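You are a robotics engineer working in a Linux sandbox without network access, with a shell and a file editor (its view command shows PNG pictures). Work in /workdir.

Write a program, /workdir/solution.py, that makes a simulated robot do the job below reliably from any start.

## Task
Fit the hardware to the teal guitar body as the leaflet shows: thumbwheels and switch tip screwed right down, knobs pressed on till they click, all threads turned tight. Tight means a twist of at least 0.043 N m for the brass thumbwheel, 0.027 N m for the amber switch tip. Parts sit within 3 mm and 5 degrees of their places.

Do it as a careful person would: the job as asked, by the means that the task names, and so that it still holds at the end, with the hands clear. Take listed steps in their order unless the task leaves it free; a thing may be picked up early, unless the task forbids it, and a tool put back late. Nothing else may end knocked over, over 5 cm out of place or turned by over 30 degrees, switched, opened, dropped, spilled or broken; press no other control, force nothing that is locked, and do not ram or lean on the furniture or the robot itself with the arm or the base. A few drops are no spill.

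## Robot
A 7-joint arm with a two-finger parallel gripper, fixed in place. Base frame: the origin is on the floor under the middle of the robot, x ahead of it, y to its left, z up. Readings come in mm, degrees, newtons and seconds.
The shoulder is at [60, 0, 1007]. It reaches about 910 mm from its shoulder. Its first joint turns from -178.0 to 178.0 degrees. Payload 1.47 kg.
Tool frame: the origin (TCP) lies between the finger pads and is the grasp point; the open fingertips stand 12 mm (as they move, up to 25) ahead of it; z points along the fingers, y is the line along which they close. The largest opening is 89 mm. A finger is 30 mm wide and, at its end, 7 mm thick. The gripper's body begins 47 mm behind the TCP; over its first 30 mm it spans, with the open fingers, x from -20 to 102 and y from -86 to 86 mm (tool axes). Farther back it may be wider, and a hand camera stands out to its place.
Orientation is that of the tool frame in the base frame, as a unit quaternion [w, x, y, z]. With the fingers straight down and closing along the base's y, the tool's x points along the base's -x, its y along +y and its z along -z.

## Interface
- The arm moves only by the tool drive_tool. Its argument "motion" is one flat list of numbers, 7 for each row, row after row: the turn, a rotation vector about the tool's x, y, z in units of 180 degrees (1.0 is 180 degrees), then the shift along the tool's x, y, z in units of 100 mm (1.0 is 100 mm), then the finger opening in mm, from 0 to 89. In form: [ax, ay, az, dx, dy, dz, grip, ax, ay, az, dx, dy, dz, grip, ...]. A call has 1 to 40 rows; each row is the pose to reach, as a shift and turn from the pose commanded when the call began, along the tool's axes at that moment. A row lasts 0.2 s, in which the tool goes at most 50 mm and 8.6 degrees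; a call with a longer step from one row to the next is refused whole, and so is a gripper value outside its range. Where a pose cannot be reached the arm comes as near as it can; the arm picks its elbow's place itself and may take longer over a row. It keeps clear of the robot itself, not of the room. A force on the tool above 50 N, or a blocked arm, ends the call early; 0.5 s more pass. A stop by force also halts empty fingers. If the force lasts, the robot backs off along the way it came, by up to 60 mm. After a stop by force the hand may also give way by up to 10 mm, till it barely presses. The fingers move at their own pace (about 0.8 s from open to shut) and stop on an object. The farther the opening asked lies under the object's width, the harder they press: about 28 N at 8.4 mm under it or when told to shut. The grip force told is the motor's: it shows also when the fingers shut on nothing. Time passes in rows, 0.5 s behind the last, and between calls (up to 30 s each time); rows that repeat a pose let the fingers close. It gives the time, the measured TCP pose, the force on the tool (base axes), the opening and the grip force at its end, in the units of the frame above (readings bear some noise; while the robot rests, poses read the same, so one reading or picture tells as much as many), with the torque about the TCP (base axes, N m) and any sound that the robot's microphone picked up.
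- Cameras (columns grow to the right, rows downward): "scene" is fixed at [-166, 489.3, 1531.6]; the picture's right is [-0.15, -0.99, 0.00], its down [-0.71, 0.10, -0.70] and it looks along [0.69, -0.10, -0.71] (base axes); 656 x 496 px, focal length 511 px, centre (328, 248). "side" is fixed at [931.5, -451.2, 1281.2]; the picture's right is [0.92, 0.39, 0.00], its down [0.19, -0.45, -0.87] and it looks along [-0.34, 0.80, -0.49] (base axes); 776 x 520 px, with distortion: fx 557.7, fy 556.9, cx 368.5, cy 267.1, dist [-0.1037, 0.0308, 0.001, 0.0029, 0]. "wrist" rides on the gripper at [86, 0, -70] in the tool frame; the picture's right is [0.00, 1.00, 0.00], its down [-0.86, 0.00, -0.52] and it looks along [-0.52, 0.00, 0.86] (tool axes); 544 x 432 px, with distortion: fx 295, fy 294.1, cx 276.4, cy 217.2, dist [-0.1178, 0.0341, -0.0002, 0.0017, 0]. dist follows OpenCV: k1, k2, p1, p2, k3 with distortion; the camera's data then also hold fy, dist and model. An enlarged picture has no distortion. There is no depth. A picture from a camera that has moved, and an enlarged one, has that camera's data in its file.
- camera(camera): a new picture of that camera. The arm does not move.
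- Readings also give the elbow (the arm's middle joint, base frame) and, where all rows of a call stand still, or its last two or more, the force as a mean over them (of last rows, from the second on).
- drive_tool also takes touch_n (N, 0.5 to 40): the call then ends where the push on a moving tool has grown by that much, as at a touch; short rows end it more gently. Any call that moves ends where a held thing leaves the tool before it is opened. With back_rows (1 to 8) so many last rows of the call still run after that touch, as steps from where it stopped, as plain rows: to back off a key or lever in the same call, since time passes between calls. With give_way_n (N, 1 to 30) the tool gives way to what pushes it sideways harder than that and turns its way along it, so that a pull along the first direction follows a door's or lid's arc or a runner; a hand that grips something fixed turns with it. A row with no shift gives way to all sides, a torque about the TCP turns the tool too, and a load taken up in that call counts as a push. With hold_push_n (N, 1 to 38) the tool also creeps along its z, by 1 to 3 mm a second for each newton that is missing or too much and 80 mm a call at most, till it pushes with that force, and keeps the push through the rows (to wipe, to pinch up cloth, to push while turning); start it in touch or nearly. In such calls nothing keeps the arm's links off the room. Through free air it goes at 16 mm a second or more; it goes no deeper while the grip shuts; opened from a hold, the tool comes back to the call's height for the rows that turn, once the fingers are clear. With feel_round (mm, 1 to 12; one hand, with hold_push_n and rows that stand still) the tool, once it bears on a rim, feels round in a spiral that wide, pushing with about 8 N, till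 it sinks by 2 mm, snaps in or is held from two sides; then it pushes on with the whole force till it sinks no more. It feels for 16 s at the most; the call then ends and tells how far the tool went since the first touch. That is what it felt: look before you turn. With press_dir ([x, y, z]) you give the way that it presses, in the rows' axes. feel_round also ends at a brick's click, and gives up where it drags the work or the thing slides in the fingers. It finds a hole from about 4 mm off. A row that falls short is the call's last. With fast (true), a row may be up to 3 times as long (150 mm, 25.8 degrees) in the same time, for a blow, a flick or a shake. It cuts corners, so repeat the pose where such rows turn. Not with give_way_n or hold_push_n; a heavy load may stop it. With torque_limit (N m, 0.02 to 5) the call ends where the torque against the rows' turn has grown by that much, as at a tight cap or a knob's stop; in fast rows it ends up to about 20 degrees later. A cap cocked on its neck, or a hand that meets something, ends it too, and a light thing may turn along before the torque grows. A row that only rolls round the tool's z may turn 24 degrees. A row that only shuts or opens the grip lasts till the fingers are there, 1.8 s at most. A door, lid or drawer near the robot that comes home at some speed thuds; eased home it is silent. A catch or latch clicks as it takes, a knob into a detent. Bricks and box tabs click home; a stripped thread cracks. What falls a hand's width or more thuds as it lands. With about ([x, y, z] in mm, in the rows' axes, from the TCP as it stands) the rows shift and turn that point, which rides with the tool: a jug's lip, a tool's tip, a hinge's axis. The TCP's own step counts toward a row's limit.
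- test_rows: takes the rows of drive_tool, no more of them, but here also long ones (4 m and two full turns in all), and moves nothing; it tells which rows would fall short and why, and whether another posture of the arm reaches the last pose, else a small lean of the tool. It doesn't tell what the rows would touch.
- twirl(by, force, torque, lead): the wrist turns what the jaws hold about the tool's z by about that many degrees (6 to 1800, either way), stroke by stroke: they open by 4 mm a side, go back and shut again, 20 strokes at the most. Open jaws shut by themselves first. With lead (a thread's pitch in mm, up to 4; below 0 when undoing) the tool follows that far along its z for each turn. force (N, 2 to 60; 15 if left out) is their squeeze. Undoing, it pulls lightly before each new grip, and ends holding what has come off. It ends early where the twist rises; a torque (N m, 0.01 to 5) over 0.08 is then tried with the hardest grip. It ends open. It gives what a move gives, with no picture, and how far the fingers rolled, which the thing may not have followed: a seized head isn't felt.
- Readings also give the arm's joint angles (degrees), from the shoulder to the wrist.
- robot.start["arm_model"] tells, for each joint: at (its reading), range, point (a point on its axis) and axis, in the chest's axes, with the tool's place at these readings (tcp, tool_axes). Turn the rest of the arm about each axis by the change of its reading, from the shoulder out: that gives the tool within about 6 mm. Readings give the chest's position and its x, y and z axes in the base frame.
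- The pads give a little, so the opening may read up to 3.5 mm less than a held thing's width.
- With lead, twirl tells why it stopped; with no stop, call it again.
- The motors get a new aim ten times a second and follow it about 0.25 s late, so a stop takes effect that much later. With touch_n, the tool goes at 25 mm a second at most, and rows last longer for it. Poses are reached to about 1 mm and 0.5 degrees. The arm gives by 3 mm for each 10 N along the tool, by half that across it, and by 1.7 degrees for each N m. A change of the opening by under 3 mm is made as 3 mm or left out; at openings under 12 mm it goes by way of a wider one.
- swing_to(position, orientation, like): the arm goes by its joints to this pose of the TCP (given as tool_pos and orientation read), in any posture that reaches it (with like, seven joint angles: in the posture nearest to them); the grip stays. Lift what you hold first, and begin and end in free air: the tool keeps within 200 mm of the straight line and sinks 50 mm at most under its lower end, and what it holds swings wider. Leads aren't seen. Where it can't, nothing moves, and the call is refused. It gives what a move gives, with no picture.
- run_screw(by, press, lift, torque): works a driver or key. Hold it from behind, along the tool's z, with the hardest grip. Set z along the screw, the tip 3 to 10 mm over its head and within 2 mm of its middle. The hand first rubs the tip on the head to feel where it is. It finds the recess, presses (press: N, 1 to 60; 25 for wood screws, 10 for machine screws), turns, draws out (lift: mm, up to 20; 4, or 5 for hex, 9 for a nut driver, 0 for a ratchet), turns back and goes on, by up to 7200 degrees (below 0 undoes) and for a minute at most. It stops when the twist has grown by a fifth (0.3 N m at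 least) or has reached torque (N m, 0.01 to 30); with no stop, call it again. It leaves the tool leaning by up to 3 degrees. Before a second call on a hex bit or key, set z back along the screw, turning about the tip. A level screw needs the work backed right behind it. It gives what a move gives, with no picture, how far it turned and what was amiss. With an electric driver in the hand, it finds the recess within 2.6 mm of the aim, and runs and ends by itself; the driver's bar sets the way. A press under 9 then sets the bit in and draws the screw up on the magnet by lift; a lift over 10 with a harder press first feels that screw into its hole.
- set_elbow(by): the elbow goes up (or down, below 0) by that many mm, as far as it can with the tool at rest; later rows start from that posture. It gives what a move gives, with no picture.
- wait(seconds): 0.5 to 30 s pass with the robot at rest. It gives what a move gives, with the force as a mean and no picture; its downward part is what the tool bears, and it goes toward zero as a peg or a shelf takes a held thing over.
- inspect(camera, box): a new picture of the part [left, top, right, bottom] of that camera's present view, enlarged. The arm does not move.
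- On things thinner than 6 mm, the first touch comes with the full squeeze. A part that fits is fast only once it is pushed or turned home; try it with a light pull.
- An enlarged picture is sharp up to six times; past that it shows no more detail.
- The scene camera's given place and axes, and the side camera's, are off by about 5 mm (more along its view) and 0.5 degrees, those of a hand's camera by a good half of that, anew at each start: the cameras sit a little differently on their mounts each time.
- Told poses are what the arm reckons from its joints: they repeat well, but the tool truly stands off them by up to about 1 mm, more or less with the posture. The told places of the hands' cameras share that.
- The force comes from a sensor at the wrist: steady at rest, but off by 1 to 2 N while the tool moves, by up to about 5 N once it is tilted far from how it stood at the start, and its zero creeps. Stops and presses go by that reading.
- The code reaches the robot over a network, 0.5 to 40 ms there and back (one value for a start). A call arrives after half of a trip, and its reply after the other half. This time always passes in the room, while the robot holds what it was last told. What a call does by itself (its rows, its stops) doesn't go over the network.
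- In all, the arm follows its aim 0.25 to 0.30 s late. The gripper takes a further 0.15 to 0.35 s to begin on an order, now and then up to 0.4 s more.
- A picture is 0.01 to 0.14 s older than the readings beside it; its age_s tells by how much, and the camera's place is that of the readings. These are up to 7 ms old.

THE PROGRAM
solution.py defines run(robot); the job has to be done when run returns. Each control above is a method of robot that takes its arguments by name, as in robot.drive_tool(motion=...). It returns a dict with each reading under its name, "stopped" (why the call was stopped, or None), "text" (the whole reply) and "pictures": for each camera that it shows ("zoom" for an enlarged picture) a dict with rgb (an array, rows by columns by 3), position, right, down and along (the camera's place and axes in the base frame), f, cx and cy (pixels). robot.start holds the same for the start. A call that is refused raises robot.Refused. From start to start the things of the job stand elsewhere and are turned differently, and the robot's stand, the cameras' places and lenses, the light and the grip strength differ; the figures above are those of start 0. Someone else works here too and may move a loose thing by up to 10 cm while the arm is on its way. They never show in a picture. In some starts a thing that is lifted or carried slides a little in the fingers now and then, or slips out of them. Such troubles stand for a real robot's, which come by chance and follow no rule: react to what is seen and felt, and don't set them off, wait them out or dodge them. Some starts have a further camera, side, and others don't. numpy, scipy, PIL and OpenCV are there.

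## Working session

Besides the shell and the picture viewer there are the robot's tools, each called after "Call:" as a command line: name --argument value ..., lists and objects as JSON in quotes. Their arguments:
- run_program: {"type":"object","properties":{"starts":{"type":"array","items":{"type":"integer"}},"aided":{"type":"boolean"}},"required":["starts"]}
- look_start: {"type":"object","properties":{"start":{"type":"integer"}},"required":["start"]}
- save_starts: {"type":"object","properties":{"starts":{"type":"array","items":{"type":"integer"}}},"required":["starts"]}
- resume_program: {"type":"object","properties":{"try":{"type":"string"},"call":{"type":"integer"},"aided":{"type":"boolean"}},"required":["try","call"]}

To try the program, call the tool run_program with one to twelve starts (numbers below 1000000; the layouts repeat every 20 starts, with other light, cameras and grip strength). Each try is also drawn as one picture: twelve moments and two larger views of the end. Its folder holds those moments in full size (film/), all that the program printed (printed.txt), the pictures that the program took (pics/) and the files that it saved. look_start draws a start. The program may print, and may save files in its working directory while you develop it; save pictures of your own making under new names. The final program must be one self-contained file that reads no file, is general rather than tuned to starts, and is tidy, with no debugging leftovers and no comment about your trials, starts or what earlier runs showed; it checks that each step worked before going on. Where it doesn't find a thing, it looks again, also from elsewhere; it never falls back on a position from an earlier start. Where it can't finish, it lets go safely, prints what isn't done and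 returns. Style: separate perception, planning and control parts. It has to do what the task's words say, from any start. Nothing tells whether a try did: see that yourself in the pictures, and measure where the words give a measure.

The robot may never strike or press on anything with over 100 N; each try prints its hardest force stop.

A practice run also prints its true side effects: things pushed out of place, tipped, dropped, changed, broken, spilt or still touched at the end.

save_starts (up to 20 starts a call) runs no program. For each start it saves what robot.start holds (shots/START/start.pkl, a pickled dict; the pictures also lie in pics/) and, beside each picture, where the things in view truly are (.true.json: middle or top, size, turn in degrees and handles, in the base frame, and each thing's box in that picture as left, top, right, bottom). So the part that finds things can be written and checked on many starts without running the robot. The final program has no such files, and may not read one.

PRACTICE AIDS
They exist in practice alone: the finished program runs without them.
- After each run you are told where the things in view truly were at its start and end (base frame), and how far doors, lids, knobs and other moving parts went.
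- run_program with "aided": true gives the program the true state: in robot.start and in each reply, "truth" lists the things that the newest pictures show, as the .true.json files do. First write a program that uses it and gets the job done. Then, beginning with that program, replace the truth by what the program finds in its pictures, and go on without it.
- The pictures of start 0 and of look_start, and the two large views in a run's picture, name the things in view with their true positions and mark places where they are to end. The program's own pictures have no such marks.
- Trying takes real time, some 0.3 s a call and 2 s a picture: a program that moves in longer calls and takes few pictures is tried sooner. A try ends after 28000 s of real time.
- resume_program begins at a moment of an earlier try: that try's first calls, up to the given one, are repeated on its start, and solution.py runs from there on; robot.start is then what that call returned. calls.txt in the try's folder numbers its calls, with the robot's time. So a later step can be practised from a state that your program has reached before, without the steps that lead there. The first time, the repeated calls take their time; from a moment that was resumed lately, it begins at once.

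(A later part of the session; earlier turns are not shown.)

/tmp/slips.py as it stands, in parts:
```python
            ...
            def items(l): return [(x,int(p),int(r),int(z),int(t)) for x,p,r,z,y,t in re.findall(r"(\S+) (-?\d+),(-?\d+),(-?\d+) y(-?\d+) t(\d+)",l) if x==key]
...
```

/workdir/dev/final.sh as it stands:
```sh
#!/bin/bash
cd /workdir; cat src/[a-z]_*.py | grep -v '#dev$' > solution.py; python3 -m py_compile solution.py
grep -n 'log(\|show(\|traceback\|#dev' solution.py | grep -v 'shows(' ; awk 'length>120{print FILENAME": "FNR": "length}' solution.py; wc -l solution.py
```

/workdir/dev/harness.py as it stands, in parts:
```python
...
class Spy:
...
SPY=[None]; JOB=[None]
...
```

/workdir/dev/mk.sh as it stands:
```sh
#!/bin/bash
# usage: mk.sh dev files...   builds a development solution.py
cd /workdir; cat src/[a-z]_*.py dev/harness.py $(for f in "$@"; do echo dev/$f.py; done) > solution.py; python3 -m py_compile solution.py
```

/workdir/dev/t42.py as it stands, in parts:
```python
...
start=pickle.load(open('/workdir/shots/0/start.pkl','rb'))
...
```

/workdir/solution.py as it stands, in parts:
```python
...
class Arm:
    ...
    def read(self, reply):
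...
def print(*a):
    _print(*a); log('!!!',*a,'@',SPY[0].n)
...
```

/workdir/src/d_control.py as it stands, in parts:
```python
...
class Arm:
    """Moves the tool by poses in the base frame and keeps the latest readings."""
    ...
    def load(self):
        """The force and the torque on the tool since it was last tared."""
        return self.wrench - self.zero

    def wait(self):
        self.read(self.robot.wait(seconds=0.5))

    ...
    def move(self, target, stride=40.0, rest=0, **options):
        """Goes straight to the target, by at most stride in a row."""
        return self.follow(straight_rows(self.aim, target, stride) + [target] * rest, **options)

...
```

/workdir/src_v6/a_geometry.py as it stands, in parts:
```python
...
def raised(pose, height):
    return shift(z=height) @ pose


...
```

```bash
cd /workdir; cat > dev/x3.py <<'EOF'

def run(robot):
    r=SPY[0]=Spy(robot); r.start=dict(r.start); r.start.setdefault('arm_model',pickle.load(open('/workdir/shots/0/start.pkl','rb'))['arm_model'])
    arm=Arm(r); arm.grip=14.0
    arm.move(raised(arm.aim,810.5-arm.aim[2,3]),stride=2,rest=2)
    for k in range(9):
        arm.move(raised(arm.aim,-0.7),rest=3)
    arm.move(raised(arm.aim,12),stride=3,rest=2)
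    arm.move(raised(arm.aim,-22),stride=2,touch_n=5); arm.wait()
    arm.move(raised(arm.aim,12),stride=3,rest=2)
    arm.move(raised(arm.aim,-22),stride=1,touch_n=3); arm.wait()
    arm.move(raised(arm.aim,12),stride=3,rest=2)
EOF
dev/mk.sh x3
```

```text
(no output)
```

Call:
resume_program --try "057_start48" --call 34 --aided true

```text
start 48: the program ran to its end; ended at 103 s after 17 calls; force stops 12, the hardest at 50 N; side effects: thumbwheel is still touched; picture: runs/058_start48/film.png
truly, at the start (base frame, mm): teal guitar body middle [453.0, 211.0, 773.0], turned -45.0 degrees; black bridge pickup middle [707.0, 80.0, 761.0], turned 44.0 degrees; cream pickup ring middle [618.0, -23.0, 752.0], turned -48.0 degrees; gold neck pickup middle [766.0, -34.0, 761.0], turned -90.0 degrees; cream pickup ring middle [664.0, -102.0, 752.0], turned 118.0 degrees; six-saddle bridge middle [250.0, 485.0, 755.0], turned 44.0 degrees; black tailpiece middle [283.0, 517.0, 754.0], turned 44.0 degrees; white control plate middle [146.0, 383.0, 757.0], turned -46.0 degrees; brass thumbwheel middle [191.0, 483.0, 757.0], turned -46.0 degrees; black dome knob middle [131.0, 471.0, 757.0], turned -52.0 degrees; brass thumbwheel middle [247.0, 426.0, 757.0], turned -46.0 degrees; black dome knob middle [184.0, 421.0, 757.0], turned -46.0 degrees; amber switch tip middle [238.0, 369.0, 754.0], turned 36.0 degrees; hardware board middle [210.0, 446.0, 750.0], turned -46.0 degrees
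truly, at the end (base frame, mm): teal guitar body middle [453.0, 211.0, 773.0], turned -45.0 degrees; black bridge pickup middle [707.0, 80.0, 761.0], turned 44.0 degrees; cream pickup ring middle [618.0, -23.0, 752.0], turned -48.0 degrees; gold neck pickup middle [766.0, -34.0, 761.0], turned -90.0 degrees; cream pickup ring middle [664.0, -102.0, 752.0], turned 118.0 degrees; six-saddle bridge middle [251.0, 485.0, 755.0], turned 44.0 degrees; black tailpiece middle [283.0, 517.0, 754.0], turned 44.0 degrees; white control plate middle [146.0, 383.0, 757.0], turned -46.0 degrees; brass thumbwheel middle [191.0, 483.0, 757.0], turned -46.0 degrees; black dome knob middle [132.0, 471.0, 757.0], turned -52.0 degrees; brass thumbwheel middle [415.0, 383.0, 801.0], turned -69.0 degrees; black dome knob middle [185.0, 421.0, 757.0], turned -46.0 degrees; amber switch tip middle [237.0, 371.0, 754.0], turned 117.0 degrees; hardware board middle [211.0, 446.0, 750.0], turned -46.0 degrees; guitar hardware leaflet middle [755.0, 457.0, 873.0], turned -42.0 degrees
```

```bash
cd /workdir; dev/L 058_start48 0 50 200 | cut -c1-200
```

```text
[1] drive 7r g14.0 t81.7 p[416.5,383.9,810.4] F[0.0,0.0,0.0] T0.01 w18.5/16.3 ['stops so far: 3, the hardest at 50 N']
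[2] drive 4r g14.0 t83.1 p[416.5,383.8,810.4] F[-0.1,0.0,0.1] T0.0 w18.5/16.7 ['stops so far: 3, the hardest at 50 N']
[3] drive 4r g14.0 t84.4 p[416.4,383.8,809.3] F[0.3,-0.2,0.0] T0.0 w18.5/16.9 ['stops so far: 3, the hardest at 50 N']
  T 4 thumbw 416,384,789 y-69 t0
[4] drive 4r g14.0 t85.8 p[416.3,383.9,808.3] F[0.1,-0.2,0.0] T-0.01 w18.5/16.5 ['stops so far: 3, the hardest at 50 N']
[5] drive 4r g14.0 t87.2 p[416.3,383.9,808.3] F[0.0,-0.2,-0.1] T0.0 w18.5/16.5 ['stops so far: 3, the hardest at 50 N']
[6] drive 4r g14.0 t88.1 p[416.5,384.2,808.2] F[0.0,0.3,0.4] T0.0 w18.5/16.7 ['stops so far: 4, the hardest at 50 N', 'stopped in row 2: the force on the tool passed its limit at 50 N (the readings ar
[7] drive 4r g14.0 t89.5 p[414.7,383.4,809.0] F[-0.1,-0.6,0.6] T-0.01 w18.5/16.0 ['stops so far: 5, the hardest at 50 N', 'stopped in row 4: the force on the tool passed its limit at 50 N (the reading
[8] drive 4r g14.0 t90.1 p[416.3,383.0,807.7] F[1.0,-0.3,1.0] T0.0 w18.5/17.0 ['stops so far: 6, the hardest at 50 N', 'stopped in row 1: the force on the tool passed its limit at 50 N (the readings a
[9] drive 4r g14.0 t90.8 p[416.2,383.5,808.4] F[0.9,1.3,1.6] T0.0 w18.5/16.2 ['stops so far: 7, the hardest at 50 N', 'stopped in row 1: the force on the tool passed its limit at 50 N (the readings ar
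[10] drive 4r g14.0 t91.6 p[416.0,383.0,808.6] F[-0.1,-0.1,1.7] T-0.02 w18.5/16.0 ['stops so far: 8, the hardest at 50 N', 'stopped in row 2: the force on the tool passed its limit at 50 N (the readin
[11] drive 7r g14.0 t92.5 p[415.9,382.8,812.1] F[0.9,-0.3,2.0] T-0.02 w18.5/16.5 ['stops so far: 9, the hardest at 50 N', 'stopped in row 2: the force on the tool passed its limit at 50 N (the reading
[12] drive 12r g14.0 touch_n=5 t93.7 p[415.4,382.6,808.7] F[0.8,-0.6,0.5] T-0.01 w18.5/16.7 ['stops so far: 10, the hardest at 50 N', 'stopped in row 4: the force on the tool passed its limit at 50 N 
[13] wait t94.8 p[416.8,383.9,812.3] F[1.8,-0.1,2.2] T-0.02 w18.5/16.5 ['stops so far: 11, the hardest at 50 N', 'stopped: the force on the tool passed its limit at 50 N (the readings are from after t
  T 14 thumbw 415,383,801 y-69 t0
[14] drive 7r g14.0 t96.8 p[415.2,383.1,819.8] F[0.0,0.0,-0.4] T-0.01 w18.5/16.6 ['stops so far: 11, the hardest at 50 N']
[15] drive 23r g14.0 touch_n=3 t100.2 p[414.6,383.0,807.8] F[-0.6,-0.9,1.8] T0.01 w18.5/16.4 ['stops so far: 12, the hardest at 50 N', 'stopped in row 15: the force on the tool passed its limit at 50 
[16] wait t101.2 p[414.9,383.2,808.1] F[-0.1,-0.3,0.1] T-0.01 w18.5/16.5 ['stops so far: 12, the hardest at 50 N']
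[17] drive 7r g14.0 t103.2 p[415.1,383.1,820.2] F[-0.1,-0.3,-0.1] T-0.01 w18.5/16.2 ['stops so far: 12, the hardest at 50 N']
```

```bash
cd /workdir; dev/final.sh; cp solution.py dev/final_v7.py; rm -rf src_v7; cp -r src src_v7; diff dev/final_v6.py solution.py | grep '^>' | cut -c3- ; python3 - <<'EOF'
import ast,re,collections
s=open('/workdir/solution.py').read(); t=ast.parse(s)
names=[n.name for n in ast.walk(t) if isinstance(n,(ast.FunctionDef,ast.ClassDef))]+[x.id for n in t.body if isinstance(n,ast.Assign) for tg in n.targets for x in ast.walk(tg) if isinstance(x,ast.Name)]
print('unused:',[n for n in set(names) if len(re.findall(r'\b'+n+r'\b',s))<2])
print(re.findall(r'.*(?:open\(|pickle|truth|start \d|trial).*',s))
EOF
python3 -m pyflakes solution.py 2>&1 | head
```

```text
2634 solution.py
    shallow: bool = False   # only the very ends of the pads bear on the part
    slides = np.arange(-12, 13, 3) if kind.round else np.r_[-2:3, -3.3, 3.3] * hold.length / 8
    """Grasps on the two ends of a round part on its side; the fingertips pass its axis by the depth."""
    depths = (radius - 1, 2.5) if kind.rolls else (2.5, -1, -3.5)
    for depth, slide in itertools.product(depths, (0, -5, 5, -10, 10)):
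        yield Grasp(tool, length, 2.3 + abs(slide) / 25 + 5 / (radius + depth))
    found = list(endwise_grasps(kind)) if lying else []
                found.append(Grasp(frame @ tool, hold.width, cost, shallow=not lying and height < 2.4))
def backed_off(tool, distance=50.0):
    """The hand's pose after it has risen as steeply as it can with its pads in their planes."""
    return shift(*distance * unit(np.array([0, 0, 1]) - tool[:3, 1] * tool[2, 1])) @ tool
        way = [backed_off(tool, height) for height in ((0, 12, 24) if slope > 0.1 else (0,))]
                stance.cost += self.kinematics.strain(backed_off(stance.tool, 60))
        choices = [] if kind.rolls else [goals(self.STAGES, *lean) for lean in ((45, 11), (45, 17), (55, 12))]
    def ways_out(self, thing):
        """The ways along which a part could slide to where it has more room, best first."""
        outline, under = apply(thing.pose, thing.kind.shape.points), self.relief.under
        floor = outline[:, 2].min()

        def is_open(way):
            blocked = [np.sum(under(outline + shifted) > outline[:, 2] + 1.5) for shifted in (0, way)]
            return blocked[1] <= blocked[0] and under(thing.middle[None] + 2.2 * way)[0] > floor - 3

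        def crowding(way):
            return np.mean([under(outline + way, margin) > floor + 3 for margin in (6, 11, 16)])

        ways = [way for direction in circle_points(1, 0, count=24)
                for way in itertools.takewhile(is_open, np.outer(np.arange(3, 26, 2), direction))]
        return sorted((way for way in ways if crowding(way) < crowding(0) - 0.01), key=crowding)

    def drag(self, thing):
        """The shut hand just over a flat part, and its way to draw the part out of a tight spot; or None.

        The part lags behind the fingers, so they go twice as far as it should.
        """
        def is_clear(tool, way):
            swept = [apply(tool, hand_points(0)) + share * way for share in np.linspace(0, 2, 7)]
            return self.relief.clearance(np.vstack(swept), 1) > 1.5

        kind, solid = thing.kind, thing.kind.shape.solids[-1]
        if kind.shape.high[2] > 10 or kind.is_lying(thing.pose):
            return None
        top = apply(thing.pose, solid.points)[:, 2].max() + fingertip_reach(0)
        spot, bearing = (*apply(thing.pose, solid.centre)[:2], top), self.kinematics.bearing(thing.middle)
        tools = [tool_pose(spot, bearing + yaw) @ shift(x, y) for x, y, yaw in itertools.product(
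            (0, -8, 8), (0, -5, 5), sorted(range(-90, 91, 10), key=abs))]
        tools = [tool for tool in tools if is_clear(tool, 0) and self.kinematics.strain(tool) < 2]
        return next(((raised(tool, 2.5), 2 * way) for way in self.ways_out(thing) for tool in tools
                     if is_clear(tool, way)), None)

    def touch_down(self):
        """Sets the fingertips on what lies just under them, if anything does."""
        arm = self.arm
        start = arm.aim
        touched = not arm.move(raised(start, -6), stride=1, touch_n=3)
        arm.move(arm.aim if touched else start, rest=2)

            arm.move(backed_off(start, height), stride=4, rest=2)
        arm.move(backed_off(arm.aim), stride=15, rest=1)
    def drag(self, way):
        """Draws the part that lies under the shut fingertips this way. Returns how far they went."""
        arm = self.arm
        self.touch_down()
        arm.move(raised(arm.aim, -1.2), rest=1)
        start = arm.pose
        arm.move(shift(*way) @ arm.aim, stride=3, rest=2, touch_n=8)
        return (arm.pose - start)[:3, 3]

        arm.move(backed_off(arm.aim), stride=10, rest=1)
    AWKWARD = 6.0   # where taking a part costs more, every other attempt draws it clear instead
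            if all(confirmed) and not self.drag_clear(thing):
        if self.slant % 2 and transfer.grasp.cost + transfer.take.cost > self.AWKWARD and self.drag_clear(thing):
            raise Setback(f'the {thing.kind.name} lay in a tight spot')
    def drag_clear(self, thing):
        """Draws a flat part out of a tight spot with the fingertips. Returns whether there was a way."""
        drag = not self.bench.rack_of(thing) and self.planner(thing).drag(thing)
        if drag:
            tool, way = drag
            self.arm.grip = self.hand.clear = 0.0
            self.go(backed_off(tool))
            if self.hand.reach(tool):
                thing.pose = shift(*self.hand.drag(way)[:2] / 2) @ thing.pose
            self.hand.let_go()
        return bool(drag)

            self.go(backed_off(tool))
        self.go(backed_off(stance.tool))
        if transfer.grasp.shallow:
            self.hand.touch_down()
unused: []
['        def is_open(way):']
python3.13: No module named pyflakes
```

Call:
run_program --starts '[126,127,128,129,130,131,132,133,134,135,136,137]'

```text
start 126: the program ran to its end; ended at 813 s after 463 calls; force stops 0; side effects: none; picture: runs/059_start126/film.png
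truly, at the start (base frame, mm): teal guitar body middle [528.0, 284.0, 773.0], turned -44.0 degrees; black bridge pickup middle [758.0, 135.0, 761.0], turned -135.0 degrees; cream pickup ring middle [695.0, 50.0, 752.0], turned -47.0 degrees; gold neck pickup middle [837.0, 74.0, 761.0], turned -47.0 degrees; cream pickup ring middle [750.0, -8.0, 752.0], turned -47.0 degrees; six-saddle bridge middle [327.0, 555.0, 755.0], turned 51.0 degrees; black tailpiece middle [400.0, 505.0, 752.0], turned 132.0 degrees; white control plate middle [236.0, 441.0, 757.0], turned -39.0 degrees; brass thumbwheel middle [268.0, 545.0, 757.0], turned -39.0 degrees; black dome knob middle [227.0, 517.0, 757.0], turned -39.0 degrees; brass thumbwheel middle [331.0, 495.0, 757.0], turned -39.0 degrees; black dome knob middle [270.0, 483.0, 757.0], turned -39.0 degrees; amber switch tip middle [336.0, 445.0, 754.0], turned -125.0 degrees
truly, at the end (base frame, mm): teal guitar body middle [528.0, 283.0, 773.0], turned -44.0 degrees; black bridge pickup middle [518.0, 294.0, 783.0], turned -44.0 degrees; cream pickup ring middle [580.0, 234.0, 786.0], turned -44.0 degrees; gold neck pickup middle [580.0, 234.0, 783.0], turned -44.0 degrees; cream pickup ring middle [518.0, 294.0, 786.0], turned -44.0 degrees; six-saddle bridge middle [481.0, 329.0, 798.0], turned -44.0 degrees; black tailpiece middle [445.0, 364.0, 791.0], turned 136.0 degrees; white control plate middle [388.0, 272.0, 784.0], turned 136.0 degrees; brass thumbwheel middle [506.0, 356.0, 789.0], turned -67.0 degrees; black dome knob middle [351.0, 308.0, 795.0], turned -67.0 degrees; brass thumbwheel middle [455.0, 302.0, 789.0], turned -35.0 degrees; black dome knob middle [387.0, 273.0, 795.0], turned -53.0 degrees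; amber switch tip middle [423.0, 238.0, 799.0], turned 76.0 degrees; hardware board middle [293.0, 511.0, 750.0], turned -39.0 degrees; pickup board middle [766.0, 62.0, 744.0], turned -47.0 degrees; guitar hardware leaflet middle [816.0, 524.0, 873.0], turned -50.0 degrees
All the hardware is fitted.

start 127: the program ran to its end; ended at 749 s after 445 calls; force stops 0; side effects: none; picture: runs/059_start127/film.png
truly, at the start (base frame, mm): teal guitar body middle [463.0, 293.0, 773.0], turned -45.0 degrees; black bridge pickup middle [742.0, 167.0, 761.0], turned -98.0 degrees; cream pickup ring middle [622.0, 42.0, 752.0], turned -45.0 degrees; gold neck pickup middle [786.0, 81.0, 761.0], turned 139.0 degrees; cream pickup ring middle [676.0, -47.0, 752.0], turned -168.0 degrees; six-saddle bridge middle [259.0, 566.0, 755.0], turned 52.0 degrees; black tailpiece middle [287.0, 602.0, 754.0], turned 52.0 degrees; white control plate middle [170.0, 450.0, 757.0], turned -38.0 degrees; brass thumbwheel middle [201.0, 555.0, 757.0], turned -38.0 degrees; black dome knob middle [159.0, 526.0, 757.0], turned -38.0 degrees; brass thumbwheel middle [264.0, 506.0, 757.0], turned -38.0 degrees; black dome knob middle [203.0, 493.0, 757.0], turned -38.0 degrees; amber switch tip middle [246.0, 459.0, 757.0], turned -38.0 degrees
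truly, at the end (base frame, mm): teal guitar body middle [462.0, 292.0, 773.0], turned -45.0 degrees; black bridge pickup middle [453.0, 302.0, 783.0], turned -45.0 degrees; cream pickup ring middle [452.0, 302.0, 786.0], turned -45.0 degrees; gold neck pickup middle [512.0, 242.0, 783.0], turned 135.0 degrees; cream pickup ring middle [511.0, 242.0, 786.0], turned -45.0 degrees; six-saddle bridge middle [416.0, 339.0, 798.0], turned -45.0 degrees; black tailpiece middle [380.0, 373.0, 791.0], turned -45.0 degrees; white control plate middle [321.0, 284.0, 784.0], turned -45.0 degrees; brass thumbwheel middle [442.0, 365.0, 789.0], turned -67.0 degrees; black dome knob middle [286.0, 319.0, 795.0], turned -53.0 degrees; brass thumbwheel middle [389.0, 312.0, 789.0], turned -68.0 degrees; black dome knob middle [322.0, 284.0, 795.0], turned -68.0 degrees; amber switch tip middle [357.0, 249.0, 799.0], turned -53.0 degrees; hardware board middle [226.0, 521.0, 750.0], turned -38.0 degrees; guitar hardware leaflet middle [720.0, 502.0, 873.0], turned -61.0 degrees; pickup board middle [693.0, 57.0, 744.0], turned -45.0 degrees
All the hardware is fitted.

start 128: the program ran to its end; ended at 852 s after 488 calls; force stops 0; side effects: none; picture: runs/059_start128/film.png
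truly, at the start (base frame, mm): teal guitar body middle [453.0, 211.0, 773.0], turned -45.0 degrees; black bridge pickup middle [707.0, 80.0, 761.0], turned 44.0 degrees; cream pickup ring middle [618.0, -23.0, 752.0], turned -48.0 degrees; gold neck pickup middle [766.0, -34.0, 761.0], turned -90.0 degrees; cream pickup ring middle [664.0, -102.0, 752.0], turned 118.0 degrees; six-saddle bridge middle [250.0, 485.0, 755.0], turned 44.0 degrees; black tailpiece middle [283.0, 517.0, 754.0], turned 44.0 degrees; white control plate middle [146.0, 383.0, 757.0], turned -46.0 degrees; brass thumbwheel middle [191.0, 483.0, 757.0], turned -46.0 degrees; black dome knob middle [131.0, 471.0, 757.0], turned -52.0 degrees; brass thumbwheel middle [247.0, 426.0, 757.0], turned -46.0 degrees; black dome knob middle [184.0, 421.0, 757.0], turned -46.0 degrees; amber switch tip middle [238.0, 369.0, 754.0], turned 36.0 degrees; hardware board middle [210.0, 446.0, 750.0], turned -46.0 degrees
truly, at the end (base frame, mm): teal guitar body middle [452.0, 210.0, 773.0], turned -45.0 degrees; black bridge pickup middle [443.0, 220.0, 783.0], turned 135.0 degrees; cream pickup ring middle [443.0, 221.0, 786.0], turned -45.0 degrees; gold neck pickup middle [502.0, 160.0, 783.0], turned -45.0 degrees; cream pickup ring middle [501.0, 159.0, 786.0], turned 135.0 degrees; six-saddle bridge middle [406.0, 257.0, 798.0], turned -45.0 degrees; black tailpiece middle [371.0, 292.0, 791.0], turned -45.0 degrees; white control plate middle [312.0, 202.0, 784.0], turned 135.0 degrees; brass thumbwheel middle [379.0, 230.0, 789.0], turned -83.0 degrees; black dome knob middle [276.0, 238.0, 795.0], turned -81.0 degrees; brass thumbwheel middle [432.0, 283.0, 789.0], turned -70.0 degrees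; black dome knob middle [312.0, 202.0, 795.0], turned -73.0 degrees; amber switch tip middle [347.0, 167.0, 799.0], turned 69.0 degrees; hardware board middle [210.0, 445.0, 750.0], turned -46.0 degrees; pickup board middle [689.0, -12.0, 744.0], turned -48.0 degrees; guitar hardware leaflet middle [755.0, 457.0, 873.0], turned -42.0 degrees
Trying again: the part slipped out of the fingers.
Trying again: the part slipped out of the fingers.
Trying again: the fingers met something beside the bridge.
All the hardware is fitted.

start 129: the program ran to its end; ended at 794 s after 475 calls; force stops 0; side effects: none; picture: runs/059_start129/film.png
truly, at the start (base frame, mm): teal guitar body middle [392.0, 294.0, 773.0], turned -45.0 degrees; black bridge pickup middle [641.0, 155.0, 761.0], turned 86.0 degrees; cream pickup ring middle [546.0, 40.0, 752.0], turned -47.0 degrees; gold neck pickup middle [680.0, 15.0, 761.0], turned -84.0 degrees; cream pickup ring middle [615.0, -39.0, 752.0], turned -142.0 degrees; six-saddle bridge middle [195.0, 563.0, 755.0], turned 45.0 degrees; black tailpiece middle [264.0, 528.0, 754.0], turned -45.0 degrees; white control plate middle [92.0, 460.0, 757.0], turned -45.0 degrees; brass thumbwheel middle [136.0, 560.0, 757.0], turned -45.0 degrees; black dome knob middle [91.0, 537.0, 757.0], turned -45.0 degrees; brass thumbwheel middle [192.0, 503.0, 757.0], turned -45.0 degrees; black dome knob middle [130.0, 498.0, 757.0], turned -45.0 degrees; amber switch tip middle [169.0, 459.0, 757.0], turned -45.0 degrees; hardware board middle [155.0, 523.0, 750.0], turned -45.0 degrees
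truly, at the end (base frame, mm): teal guitar body middle [392.0, 292.0, 773.0], turned -45.0 degrees; black bridge pickup middle [382.0, 302.0, 783.0], turned 135.0 degrees; cream pickup ring middle [443.0, 243.0, 786.0], turned -44.0 degrees; gold neck pickup middle [443.0, 243.0, 783.0], turned -45.0 degrees; cream pickup ring middle [383.0, 302.0, 786.0], turned -45.0 degrees; six-saddle bridge middle [346.0, 339.0, 798.0], turned -45.0 degrees; black tailpiece middle [310.0, 375.0, 791.0], turned -45.0 degrees; white control plate middle [251.0, 285.0, 784.0], turned -44.0 degrees; brass thumbwheel middle [319.0, 313.0, 789.0], turned -65.0 degrees; black dome knob middle [251.0, 284.0, 795.0], turned -76.0 degrees; brass thumbwheel middle [371.0, 365.0, 789.0], turned -106.0 degrees; black dome knob middle [216.0, 319.0, 795.0], turned -60.0 degrees; amber switch tip middle [287.0, 249.0, 799.0], turned -74.0 degrees; guitar hardware leaflet middle [642.0, 506.0, 873.0], turned -42.0 degrees; hardware board middle [155.0, 523.0, 750.0], turned -45.0 degrees; pickup board middle [617.0, 51.0, 744.0], turned -47.0 degrees
All the hardware is fitted.

start 130: the program ran to its end; ended at 769 s after 450 calls; force stops 0; side effects: none; picture: runs/059_start130/film.png
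truly, at the start (base frame, mm): teal guitar body middle [392.0, 294.0, 773.0], turned -45.0 degrees; black bridge pickup middle [643.0, 202.0, 758.0], turned -45.0 degrees; cream pickup ring middle [522.0, 43.0, 751.0], turned 137.0 degrees; gold neck pickup middle [762.0, 75.0, 760.0], turned 103.0 degrees; cream pickup ring middle [669.0, 12.0, 752.0], turned 7.0 degrees; six-saddle bridge middle [148.0, 624.0, 755.0], turned -139.0 degrees; black tailpiece middle [228.0, 595.0, 754.0], turned 45.0 degrees; white control plate middle [92.0, 460.0, 757.0], turned -45.0 degrees; brass thumbwheel middle [136.0, 560.0, 757.0], turned -45.0 degrees; black dome knob middle [91.0, 537.0, 757.0], turned -45.0 degrees; brass thumbwheel middle [192.0, 503.0, 757.0], turned -45.0 degrees; black dome knob middle [130.0, 498.0, 757.0], turned -45.0 degrees; amber switch tip middle [169.0, 459.0, 757.0], turned -45.0 degrees; hardware board middle [155.0, 523.0, 750.0], turned -45.0 degrees
truly, at the end (base frame, mm): teal guitar body middle [391.0, 293.0, 773.0], turned -45.0 degrees; black bridge pickup middle [381.0, 303.0, 783.0], turned -45.0 degrees; cream pickup ring middle [380.0, 303.0, 786.0], turned 135.0 degrees; gold neck pickup middle [441.0, 243.0, 783.0], turned 136.0 degrees; cream pickup ring middle [441.0, 244.0, 786.0], turned 136.0 degrees; six-saddle bridge middle [344.0, 339.0, 798.0], turned 135.0 degrees; black tailpiece middle [309.0, 375.0, 791.0], turned -45.0 degrees; white control plate middle [250.0, 285.0, 784.0], turned -45.0 degrees; brass thumbwheel middle [370.0, 366.0, 789.0], turned -73.0 degrees; black dome knob middle [215.0, 320.0, 795.0], turned -74.0 degrees; brass thumbwheel middle [318.0, 313.0, 789.0], turned -88.0 degrees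; black dome knob middle [250.0, 285.0, 795.0], turned -59.0 degrees; amber switch tip middle [286.0, 250.0, 799.0], turned -74.0 degrees; hardware board middle [155.0, 523.0, 750.0], turned -45.0 degrees; guitar hardware leaflet middle [653.0, 544.0, 873.0], turned -33.0 degrees; pickup board middle [635.0, 66.0, 744.0], turned -44.0 degrees
All the hardware is fitted.

start 131: the program ran to its end; ended at 756 s after 443 calls; force stops 0; side effects: none; picture: runs/059_start131/film.png
truly, at the start (base frame, mm): teal guitar body middle [464.0, 361.0, 773.0], turned -41.0 degrees; black bridge pickup middle [701.0, 172.0, 761.0], turned 10.0 degrees; cream pickup ring middle [619.0, 93.0, 752.0], turned 27.0 degrees; gold neck pickup middle [800.0, 129.0, 761.0], turned 20.0 degrees; cream pickup ring middle [743.0, 61.0, 752.0], turned -135.0 degrees; six-saddle bridge middle [267.0, 633.0, 755.0], turned 39.0 degrees; black tailpiece middle [303.0, 662.0, 754.0], turned 39.0 degrees; white control plate middle [153.0, 542.0, 757.0], turned -51.0 degrees; brass thumbwheel middle [208.0, 637.0, 757.0], turned -51.0 degrees; black dome knob middle [161.0, 619.0, 757.0], turned -51.0 degrees; brass thumbwheel middle [258.0, 575.0, 757.0], turned -51.0 degrees; black dome knob middle [195.0, 576.0, 757.0], turned -51.0 degrees; amber switch tip middle [230.0, 533.0, 757.0], turned -51.0 degrees; hardware board middle [223.0, 598.0, 750.0], turned -51.0 degrees
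truly, at the end (base frame, mm): teal guitar body middle [463.0, 359.0, 773.0], turned -41.0 degrees; black bridge pickup middle [453.0, 369.0, 783.0], turned -41.0 degrees; cream pickup ring middle [518.0, 313.0, 786.0], turned 140.0 degrees; gold neck pickup middle [517.0, 314.0, 783.0], turned -41.0 degrees; cream pickup ring middle [453.0, 369.0, 786.0], turned -41.0 degrees; six-saddle bridge middle [413.0, 402.0, 798.0], turned -40.0 degrees; black tailpiece middle [376.0, 435.0, 791.0], turned -41.0 degrees; white control plate middle [323.0, 340.0, 784.0], turned -41.0 degrees; brass thumbwheel middle [389.0, 374.0, 789.0], turned -76.0 degrees; black dome knob middle [285.0, 373.0, 795.0], turned -62.0 degrees; brass thumbwheel middle [437.0, 430.0, 789.0], turned -71.0 degrees; black dome knob middle [323.0, 341.0, 795.0], turned -76.0 degrees; amber switch tip middle [361.0, 308.0, 799.0], turned -73.0 degrees; hardware board middle [222.0, 599.0, 750.0], turned -52.0 degrees; guitar hardware leaflet middle [759.0, 586.0, 873.0], turned -46.0 degrees; pickup board middle [693.0, 127.0, 744.0], turned -45.0 degrees
Trying again: the fingers did not close on the part as they should.
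All the hardware is fitted.

start 132: the program ran to its end; ended at 733 s after 433 calls; force stops 0; side effects: none; picture: runs/059_start132/film.png
truly, at the start (base frame, mm): teal guitar body middle [428.0, 39.0, 773.0], turned -93.0 degrees; black bridge pickup middle [488.0, -252.0, 761.0], turned 93.0 degrees; cream pickup ring middle [376.0, -267.0, 752.0], turned -95.0 degrees; gold neck pickup middle [517.0, -368.0, 761.0], turned -56.0 degrees; cream pickup ring middle [357.0, -357.0, 752.0], turned -61.0 degrees; six-saddle bridge middle [467.0, 365.0, 755.0], turned 2.0 degrees; black tailpiece middle [513.0, 367.0, 754.0], turned 2.0 degrees; white control plate middle [321.0, 359.0, 757.0], turned -88.0 degrees; brass thumbwheel middle [421.0, 403.0, 757.0], turned -88.0 degrees; black dome knob middle [373.0, 416.0, 757.0], turned -88.0 degrees; brass thumbwheel middle [424.0, 323.0, 757.0], turned -88.0 degrees; black dome knob middle [375.0, 361.0, 757.0], turned -88.0 degrees; amber switch tip middle [377.0, 306.0, 757.0], turned -88.0 degrees
truly, at the end (base frame, mm): teal guitar body middle [427.0, 38.0, 773.0], turned -93.0 degrees; black bridge pickup middle [429.0, 52.0, 783.0], turned 87.0 degrees; cream pickup ring middle [429.0, 52.0, 786.0], turned -93.0 degrees; gold neck pickup middle [424.0, -32.0, 783.0], turned -93.0 degrees; cream pickup ring middle [424.0, -32.0, 786.0], turned -93.0 degrees; six-saddle bridge middle [430.0, 104.0, 798.0], turned -94.0 degrees; black tailpiece middle [434.0, 154.0, 791.0], turned -93.0 degrees; white control plate middle [328.0, 137.0, 784.0], turned -93.0 degrees; brass thumbwheel middle [468.0, 102.0, 789.0], turned -121.0 degrees; black dome knob middle [330.0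, 188.0, 795.0], turned -107.0 degrees; brass thumbwheel middle [394.0, 106.0, 789.0], turned -121.0 degrees; black dome knob middle [328.0, 138.0, 795.0], turned -106.0 degrees; amber switch tip middle [325.0, 88.0, 799.0], turned -121.0 degrees; hardware board middle [412.0, 362.0, 750.0], turned -88.0 degrees; guitar hardware leaflet middle [775.0, 13.0, 873.0], turned -72.0 degrees; pickup board middle [433.0, -312.0, 744.0], turned -95.0 degrees
All the hardware is fitted.

start 133: the program ran to its end; ended at 822 s after 491 calls; force stops 0; side effects: none; picture: runs/059_start133/film.png
truly, at the start (base frame, mm): teal guitar body middle [414.0, -6.0, 773.0], turned -91.0 degrees; black bridge pickup middle [506.0, -275.0, 761.0], turned -83.0 degrees; cream pickup ring middle [370.0, -310.0, 752.0], turned -90.0 degrees; gold neck pickup middle [474.0, -354.0, 761.0], turned -157.0 degrees; cream pickup ring middle [339.0, -413.0, 752.0], turned -6.0 degrees; six-saddle bridge middle [489.0, 317.0, 755.0], turned -2.0 degrees; black tailpiece middle [535.0, 315.0, 754.0], turned -2.0 degrees; white control plate middle [343.0, 322.0, 757.0], turned -92.0 degrees; brass thumbwheel middle [446.0, 359.0, 757.0], turned -92.0 degrees; black dome knob middle [386.0, 375.0, 757.0], turned 77.0 degrees; brass thumbwheel middle [443.0, 279.0, 757.0], turned -92.0 degrees; black dome knob middle [397.0, 320.0, 757.0], turned -92.0 degrees; amber switch tip middle [411.0, 248.0, 754.0], turned 157.0 degrees; hardware board middle [433.0, 319.0, 750.0], turned -92.0 degrees
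truly, at the end (base frame, mm): teal guitar body middle [412.0, -6.0, 773.0], turned -90.0 degrees; black bridge pickup middle [412.0, 8.0, 783.0], turned -90.0 degrees; cream pickup ring middle [412.0, 8.0, 786.0], turned -90.0 degrees; gold neck pickup middle [411.0, -77.0, 783.0], turned -90.0 degrees; cream pickup ring middle [411.0, -77.0, 786.0], turned 90.0 degrees; six-saddle bridge middle [413.0, 60.0, 798.0], turned -90.0 degrees; black tailpiece middle [413.0, 110.0, 791.0], turned -90.0 degrees; white control plate middle [307.0, 88.0, 784.0], turned -90.0 degrees; brass thumbwheel middle [449.0, 59.0, 789.0], turned -137.0 degrees; black dome knob middle [308.0, 138.0, 795.0], turned 59.0 degrees; brass thumbwheel middle [375.0, 60.0, 789.0], turned -99.0 degrees; black dome knob middle [308.0, 88.0, 795.0], turned -122.0 degrees; amber switch tip middle [307.0, 38.0, 799.0], turned 23.0 degrees; hardware board middle [432.0, 320.0, 750.0], turned -92.0 degrees; pickup board middle [430.0, -350.0, 744.0], turned -90.0 degrees; guitar hardware leaflet middle [810.0, -43.0, 873.0], turned -75.0 degrees
All the hardware is fitted.

start 134: the program ran to its end; ended at 752 s after 434 calls; force stops 0; side effects: none; picture: runs/059_start134/film.png
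truly, at the start (base frame, mm): teal guitar body middle [471.0, 252.0, 773.0], turned -44.0 degrees; black bridge pickup middle [746.0, 143.0, 758.0], turned 123.0 degrees; cream pickup ring middle [670.0, 43.0, 752.0], turned -60.0 degrees; gold neck pickup middle [827.0, 11.0, 761.0], turned 141.0 degrees; cream pickup ring middle [741.0, -60.0, 751.0], turned 49.0 degrees; six-saddle bridge middle [301.0, 528.0, 755.0], turned 45.0 degrees; black tailpiece middle [334.0, 560.0, 754.0], turned 45.0 degrees; white control plate middle [198.0, 424.0, 757.0], turned -45.0 degrees; brass thumbwheel middle [242.0, 525.0, 757.0], turned -45.0 degrees; black dome knob middle [197.0, 501.0, 757.0], turned -45.0 degrees; brass thumbwheel middle [298.0, 468.0, 757.0], turned -45.0 degrees; black dome knob middle [236.0, 462.0, 757.0], turned -45.0 degrees; amber switch tip middle [275.0, 424.0, 757.0], turned -45.0 degrees; hardware board middle [262.0, 488.0, 750.0], turned -45.0 degrees
truly, at the end (base frame, mm): teal guitar body middle [470.0, 251.0, 773.0], turned -44.0 degrees; black bridge pickup middle [461.0, 261.0, 783.0], turned 135.0 degrees; cream pickup ring middle [522.0, 201.0, 786.0], turned -44.0 degrees; gold neck pickup middle [522.0, 201.0, 783.0], turned 136.0 degrees; cream pickup ring middle [461.0, 262.0, 786.0], turned 135.0 degrees; six-saddle bridge middle [423.0, 296.0, 798.0], turned -45.0 degrees; black tailpiece middle [387.0, 332.0, 791.0], turned -44.0 degrees; white control plate middle [330.0, 241.0, 784.0], turned 136.0 degrees; brass thumbwheel middle [449.0, 324.0, 789.0], turned -68.0 degrees; black dome knob middle [294.0, 277.0, 795.0], turned -76.0 degrees; brass thumbwheel middle [397.0, 271.0, 789.0], turned -62.0 degrees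; black dome knob middle [330.0, 242.0, 795.0], turned -74.0 degrees; amber switch tip middle [366.0, 207.0, 799.0], turned -75.0 degrees; hardware board middle [260.0, 488.0, 750.0], turned -45.0 degrees; guitar hardware leaflet middle [760.0, 470.0, 873.0], turned -42.0 degrees; pickup board middle [742.0, 38.0, 744.0], turned -60.0 degrees
All the hardware is fitted.

start 135: the program ran to its end; ended at 818 s after 487 calls; force stops 0; side effects: none; picture: runs/059_start135/film.png
truly, at the start (base frame, mm): teal guitar body middle [417.0, 407.0, 773.0], turned -45.0 degrees; black bridge pickup middle [713.0, 215.0, 761.0], turned 33.0 degrees; cream pickup ring middle [603.0, 176.0, 752.0], turned 69.0 degrees; gold neck pickup middle [736.0, 150.0, 761.0], turned -58.0 degrees; cream pickup ring middle [673.0, 80.0, 752.0], turned -140.0 degrees; six-saddle bridge middle [230.0, 669.0, 755.0], turned 45.0 degrees; black tailpiece middle [263.0, 702.0, 754.0], turned 45.0 degrees; white control plate middle [127.0, 566.0, 757.0], turned -45.0 degrees; brass thumbwheel middle [171.0, 666.0, 757.0], turned -45.0 degrees; black dome knob middle [126.0, 643.0, 757.0], turned -45.0 degrees; brass thumbwheel middle [228.0, 610.0, 757.0], turned -45.0 degrees; black dome knob middle [165.0, 604.0, 757.0], turned -45.0 degrees; amber switch tip middle [204.0, 565.0, 757.0], turned -45.0 degrees; hardware board middle [191.0, 629.0, 750.0], turned -45.0 degrees
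truly, at the end (base frame, mm): teal guitar body middle [417.0, 406.0, 773.0], turned -44.0 degrees; black bridge pickup middle [407.0, 415.0, 783.0], turned 135.0 degrees; cream pickup ring middle [408.0, 415.0, 786.0], turned 135.0 degrees; gold neck pickup middle [467.0, 356.0, 783.0], turned -44.0 degrees; cream pickup ring middle [467.0, 356.0, 786.0], turned -44.0 degrees; six-saddle bridge middle [370.0, 452.0, 798.0], turned -44.0 degrees; black tailpiece middle [334.0, 487.0, 791.0], turned -44.0 degrees; white control plate middle [276.0, 397.0, 784.0], turned -44.0 degrees; brass thumbwheel middle [396.0, 478.0, 789.0], turned -53.0 degrees; black dome knob middle [241.0, 431.0, 795.0], turned -75.0 degrees; brass thumbwheel middle [344.0, 425.0, 789.0], turned -59.0 degrees; black dome knob middle [276.0, 396.0, 795.0], turned -59.0 degrees; amber switch tip middle [312.0, 361.0, 799.0], turned -58.0 degrees; hardware board middle [191.0, 629.0, 750.0], turned -45.0 degrees; guitar hardware leaflet middle [723.0, 622.0, 873.0], turned -40.0 degrees; pickup board middle [664.0, 152.0, 744.0], turned -58.0 degrees
Trying again: the part slipped out of the fingers.
All the hardware is fitted.

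start 136: the program ran to its end; ended at 751 s after 451 calls; force stops 0; side effects: none; picture: runs/059_start136/film.png
truly, at the start (base frame, mm): teal guitar body middle [466.0, 94.0, 773.0], turned -89.0 degrees; black bridge pickup middle [552.0, -188.0, 761.0], turned 51.0 degrees; cream pickup ring middle [420.0, -210.0, 752.0], turned -90.0 degrees; gold neck pickup middle [569.0, -288.0, 761.0], turned 144.0 degrees; cream pickup ring middle [469.0, -295.0, 752.0], turned -1.0 degrees; six-saddle bridge middle [543.0, 420.0, 755.0], turned 4.0 degrees; black tailpiece middle [588.0, 423.0, 754.0], turned 4.0 degrees; white control plate middle [397.0, 410.0, 757.0], turned -86.0 degrees; brass thumbwheel middle [496.0, 457.0, 757.0], turned -86.0 degrees; black dome knob middle [448.0, 483.0, 757.0], turned -19.0 degrees; brass thumbwheel middle [501.0, 377.0, 757.0], turned -86.0 degrees; black dome knob middle [450.0, 396.0, 757.0], turned -73.0 degrees; amber switch tip middle [455.0, 359.0, 757.0], turned -86.0 degrees; hardware board middle [487.0, 416.0, 750.0], turned -86.0 degrees
truly, at the end (base frame, mm): teal guitar body middle [466.0, 94.0, 773.0], turned -89.0 degrees; black bridge pickup middle [465.0, 107.0, 783.0], turned 91.0 degrees; cream pickup ring middle [467.0, 22.0, 786.0], turned -89.0 degrees; gold neck pickup middle [467.0, 23.0, 783.0], turned 91.0 degrees; cream pickup ring middle [465.0, 107.0, 786.0], turned 91.0 degrees; six-saddle bridge middle [465.0, 159.0, 798.0], turned -89.0 degrees; black tailpiece middle [464.0, 209.0, 791.0], turned -89.0 degrees; white control plate middle [359.0, 185.0, 784.0], turned -89.0 degrees; brass thumbwheel middle [502.0, 160.0, 789.0], turned -115.0 degrees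; black dome knob middle [358.0, 236.0, 795.0], turned -33.0 degrees; brass thumbwheel middle [428.0, 159.0, 789.0], turned -100.0 degrees; black dome knob middle [359.0, 186.0, 795.0], turned -87.0 degrees; amber switch tip middle [360.0, 136.0, 799.0], turned -116.0 degrees; guitar hardware leaflet middle [789.0, 61.0, 873.0], turned -79.0 degrees; hardware board middle [487.0, 416.0, 750.0], turned -86.0 degrees; pickup board middle [480.0, -250.0, 744.0], turned -90.0 degrees
All the hardware is fitted.

start 137: the program ran to its end; ended at 792 s after 438 calls; force stops 0; side effects: none; picture: runs/059_start137/film.png
truly, at the start (base frame, mm): teal guitar body middle [413.0, 243.0, 773.0], turned -46.0 degrees; black bridge pickup middle [646.0, 60.0, 761.0], turned -58.0 degrees; cream pickup ring middle [553.0, -16.0, 752.0], turned 148.0 degrees; gold neck pickup middle [723.0, 20.0, 761.0], turned 44.0 degrees; cream pickup ring middle [658.0, -46.0, 752.0], turned -45.0 degrees; six-saddle bridge middle [230.0, 528.0, 755.0], turned 45.0 degrees; black tailpiece middle [313.0, 499.0, 754.0], turned 144.0 degrees; white control plate middle [127.0, 424.0, 757.0], turned -45.0 degrees; brass thumbwheel middle [171.0, 525.0, 757.0], turned -45.0 degrees; black dome knob middle [101.0, 534.0, 750.0], turned -131.0 degrees; brass thumbwheel middle [228.0, 468.0, 757.0], turned -45.0 degrees; black dome knob middle [165.0, 462.0, 757.0], turned -45.0 degrees; amber switch tip middle [204.0, 424.0, 757.0], turned -45.0 degrees; hardware board middle [191.0, 488.0, 750.0], turned -45.0 degrees
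truly, at the end (base frame, mm): teal guitar body middle [413.0, 240.0, 773.0], turned -44.0 degrees; black bridge pickup middle [402.0, 249.0, 783.0], turned -44.0 degrees; cream pickup ring middle [464.0, 190.0, 786.0], turned 136.0 degrees; gold neck pickup middle [464.0, 190.0, 783.0], turned 136.0 degrees; cream pickup ring middle [402.0, 249.0, 786.0], turned -44.0 degrees; six-saddle bridge middle [366.0, 286.0, 798.0], turned -44.0 degrees; black tailpiece middle [331.0, 321.0, 791.0], turned 135.0 degrees; white control plate middle [272.0, 230.0, 784.0], turned -44.0 degrees; brass thumbwheel middle [392.0, 312.0, 789.0], turned -67.0 degrees; black dome knob middle [237.0, 265.0, 795.0], turned 38.0 degrees; brass thumbwheel middle [340.0, 259.0, 789.0], turned -65.0 degrees; black dome knob middle [273.0, 230.0, 795.0], turned -74.0 degrees; amber switch tip middle [309.0, 195.0, 799.0], turned -88.0 degrees; guitar hardware leaflet middle [675.0, 439.0, 873.0], turned -41.0 degrees; hardware board middle [191.0, 488.0, 750.0], turned -45.0 degrees; pickup board middle [672.0, 24.0, 744.0], turned -45.0 degrees
All the hardware is fitted.
```

```bash
cd /workdir; cmp solution.py dev/final_v7.py && echo same; python3 - <<'EOF'
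import numpy as np
# guitar x,y,yaw | black, gold, ring, ring, bridge, tail, plate (x,y,yaw) | wheel, wheel, knob, knob, tip (x,y)
R={126:[(528,283,-44),(518,294,-44),(580,234,-44),(518,294,-44),(580,234,-44),(481,329,-44),(445,364,136),(388,272,136),(506,356),(455,302),(387,273),(351,308),(423,238)],
127:[(462,292,-45),(453,302,-45),(512,242,135),(452,302,-45),(511,242,-45),(416,339,-45),(380,373,-45),(321,284,-45),(442,365),(389,312),(322,284),(286,319),(357,249)],
128:[(452,210,-45),(443,220,135),(502,160,-45),(443,221,-45),(501,159,135),(406,257,-45),(371,292,-45),(312,202,135),(432,283),(379,230),(312,202),(276,238),(347,167)],
129:[(392,292,-45),(382,302,135),(443,243,-45),(383,302,-45),(443,243,-44),(346,339,-45),(310,375,-45),(251,285,-44),(371,365),(319,313),(251,284),(216,319),(287,249)],
130:[(391,293,-45),(381,303,-45),(441,243,136),(380,303,135),(441,244,136),(344,339,135),(309,375,-45),(250,285,-45),(370,366),(318,313),(250,285),(215,320),(286,250)],
131:[(463,359,-41),(453,369,-41),(517,314,-41),(453,369,-41),(518,313,140),(413,402,-40),(376,435,-41),(323,340,-41),(437,430),(389,374),(323,341),(285,373),(361,308)],
132:[(427,38,-93),(429,52,87),(424,-32,-93),(429,52,-93),(424,-32,-93),(430,104,-94),(434,154,-93),(328,137,-93),(468,102),(394,106),(328,138),(330,188),(325,88)],
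133:[(412,-6,-90),(412,8,-90),(411,-77,-90),(412,8,-90),(411,-77,90),(413,60,-90),(413,110,-90),(307,88,-90),(449,59),(375,60),(308,88),(308,138),(307,38)],
134:[(470,251,-44),(461,261,135),(522,201,136),(461,262,135),(522,201,-44),(423,296,-45),(387,332,-44),(330,241,136),(449,324),(397,271),(330,242),(294,277),(366,207)],
135:[(417,406,-44),(407,415,135),(467,356,-44),(408,415,135),(467,356,-44),(370,452,-44),(334,487,-44),(276,397,-44),(396,478),(344,425),(276,396),(241,431),(312,361)],
136:[(466,94,-89),(465,107,91),(467,23,91),(465,107,91),(467,22,-89),(465,159,-89),(464,209,-89),(359,185,-89),(502,160),(428,159),(359,186),(358,236),(360,136)],
137:[(413,240,-44),(402,249,-44),(464,190,136),(402,249,-44),(464,190,136),(366,286,-44),(331,321,135),(272,230,-44),(392,312),(340,259),(273,230),(237,265),(309,195)]}
P=np.array([(0,0),(85,0),(0,0),(85,0),(-52,0),(-102,0),(-80,-105),(-52,37),(-52,-37),(-80,-105),(-130,-105),(-30,-105)],float)
for s,r in R.items():
    Q=np.array([p[:2] for p in r[1:]],float); f=slice(7,12)   # frame from the parts that sit on fixed posts
    a,b=P[f]-P[f].mean(0),Q[f]-Q[f].mean(0); t=np.arctan2((a[:,0]*b[:,1]-a[:,1]*b[:,0]).sum(),(a*b).sum()); M=np.array([[np.cos(t),-np.sin(t)],[np.sin(t),np.cos(t)]])
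    e=np.linalg.norm((P-P[f].mean(0))@M.T+Q[f].mean(0)-Q,axis=1)
    print(s,'worst mm %.1f'%e.max(),'worst deg',max(abs((p[2]-r[0][2]+90)%180-90) for p in r[1:8]))
EOF
```

```text
same
126 worst mm 1.3 worst deg 0
127 worst mm 1.7 worst deg 0
128 worst mm 1.6 worst deg 0
129 worst mm 1.1 worst deg 1
130 worst mm 1.0 worst deg 1
131 worst mm 1.4 worst deg 1
132 worst mm 1.0 worst deg 1
133 worst mm 1.0 worst deg 0
134 worst mm 1.6 worst deg 1
135 worst mm 1.0 worst deg 1
136 worst mm 0.9 worst deg 0
137 worst mm 1.5 worst deg 1
```

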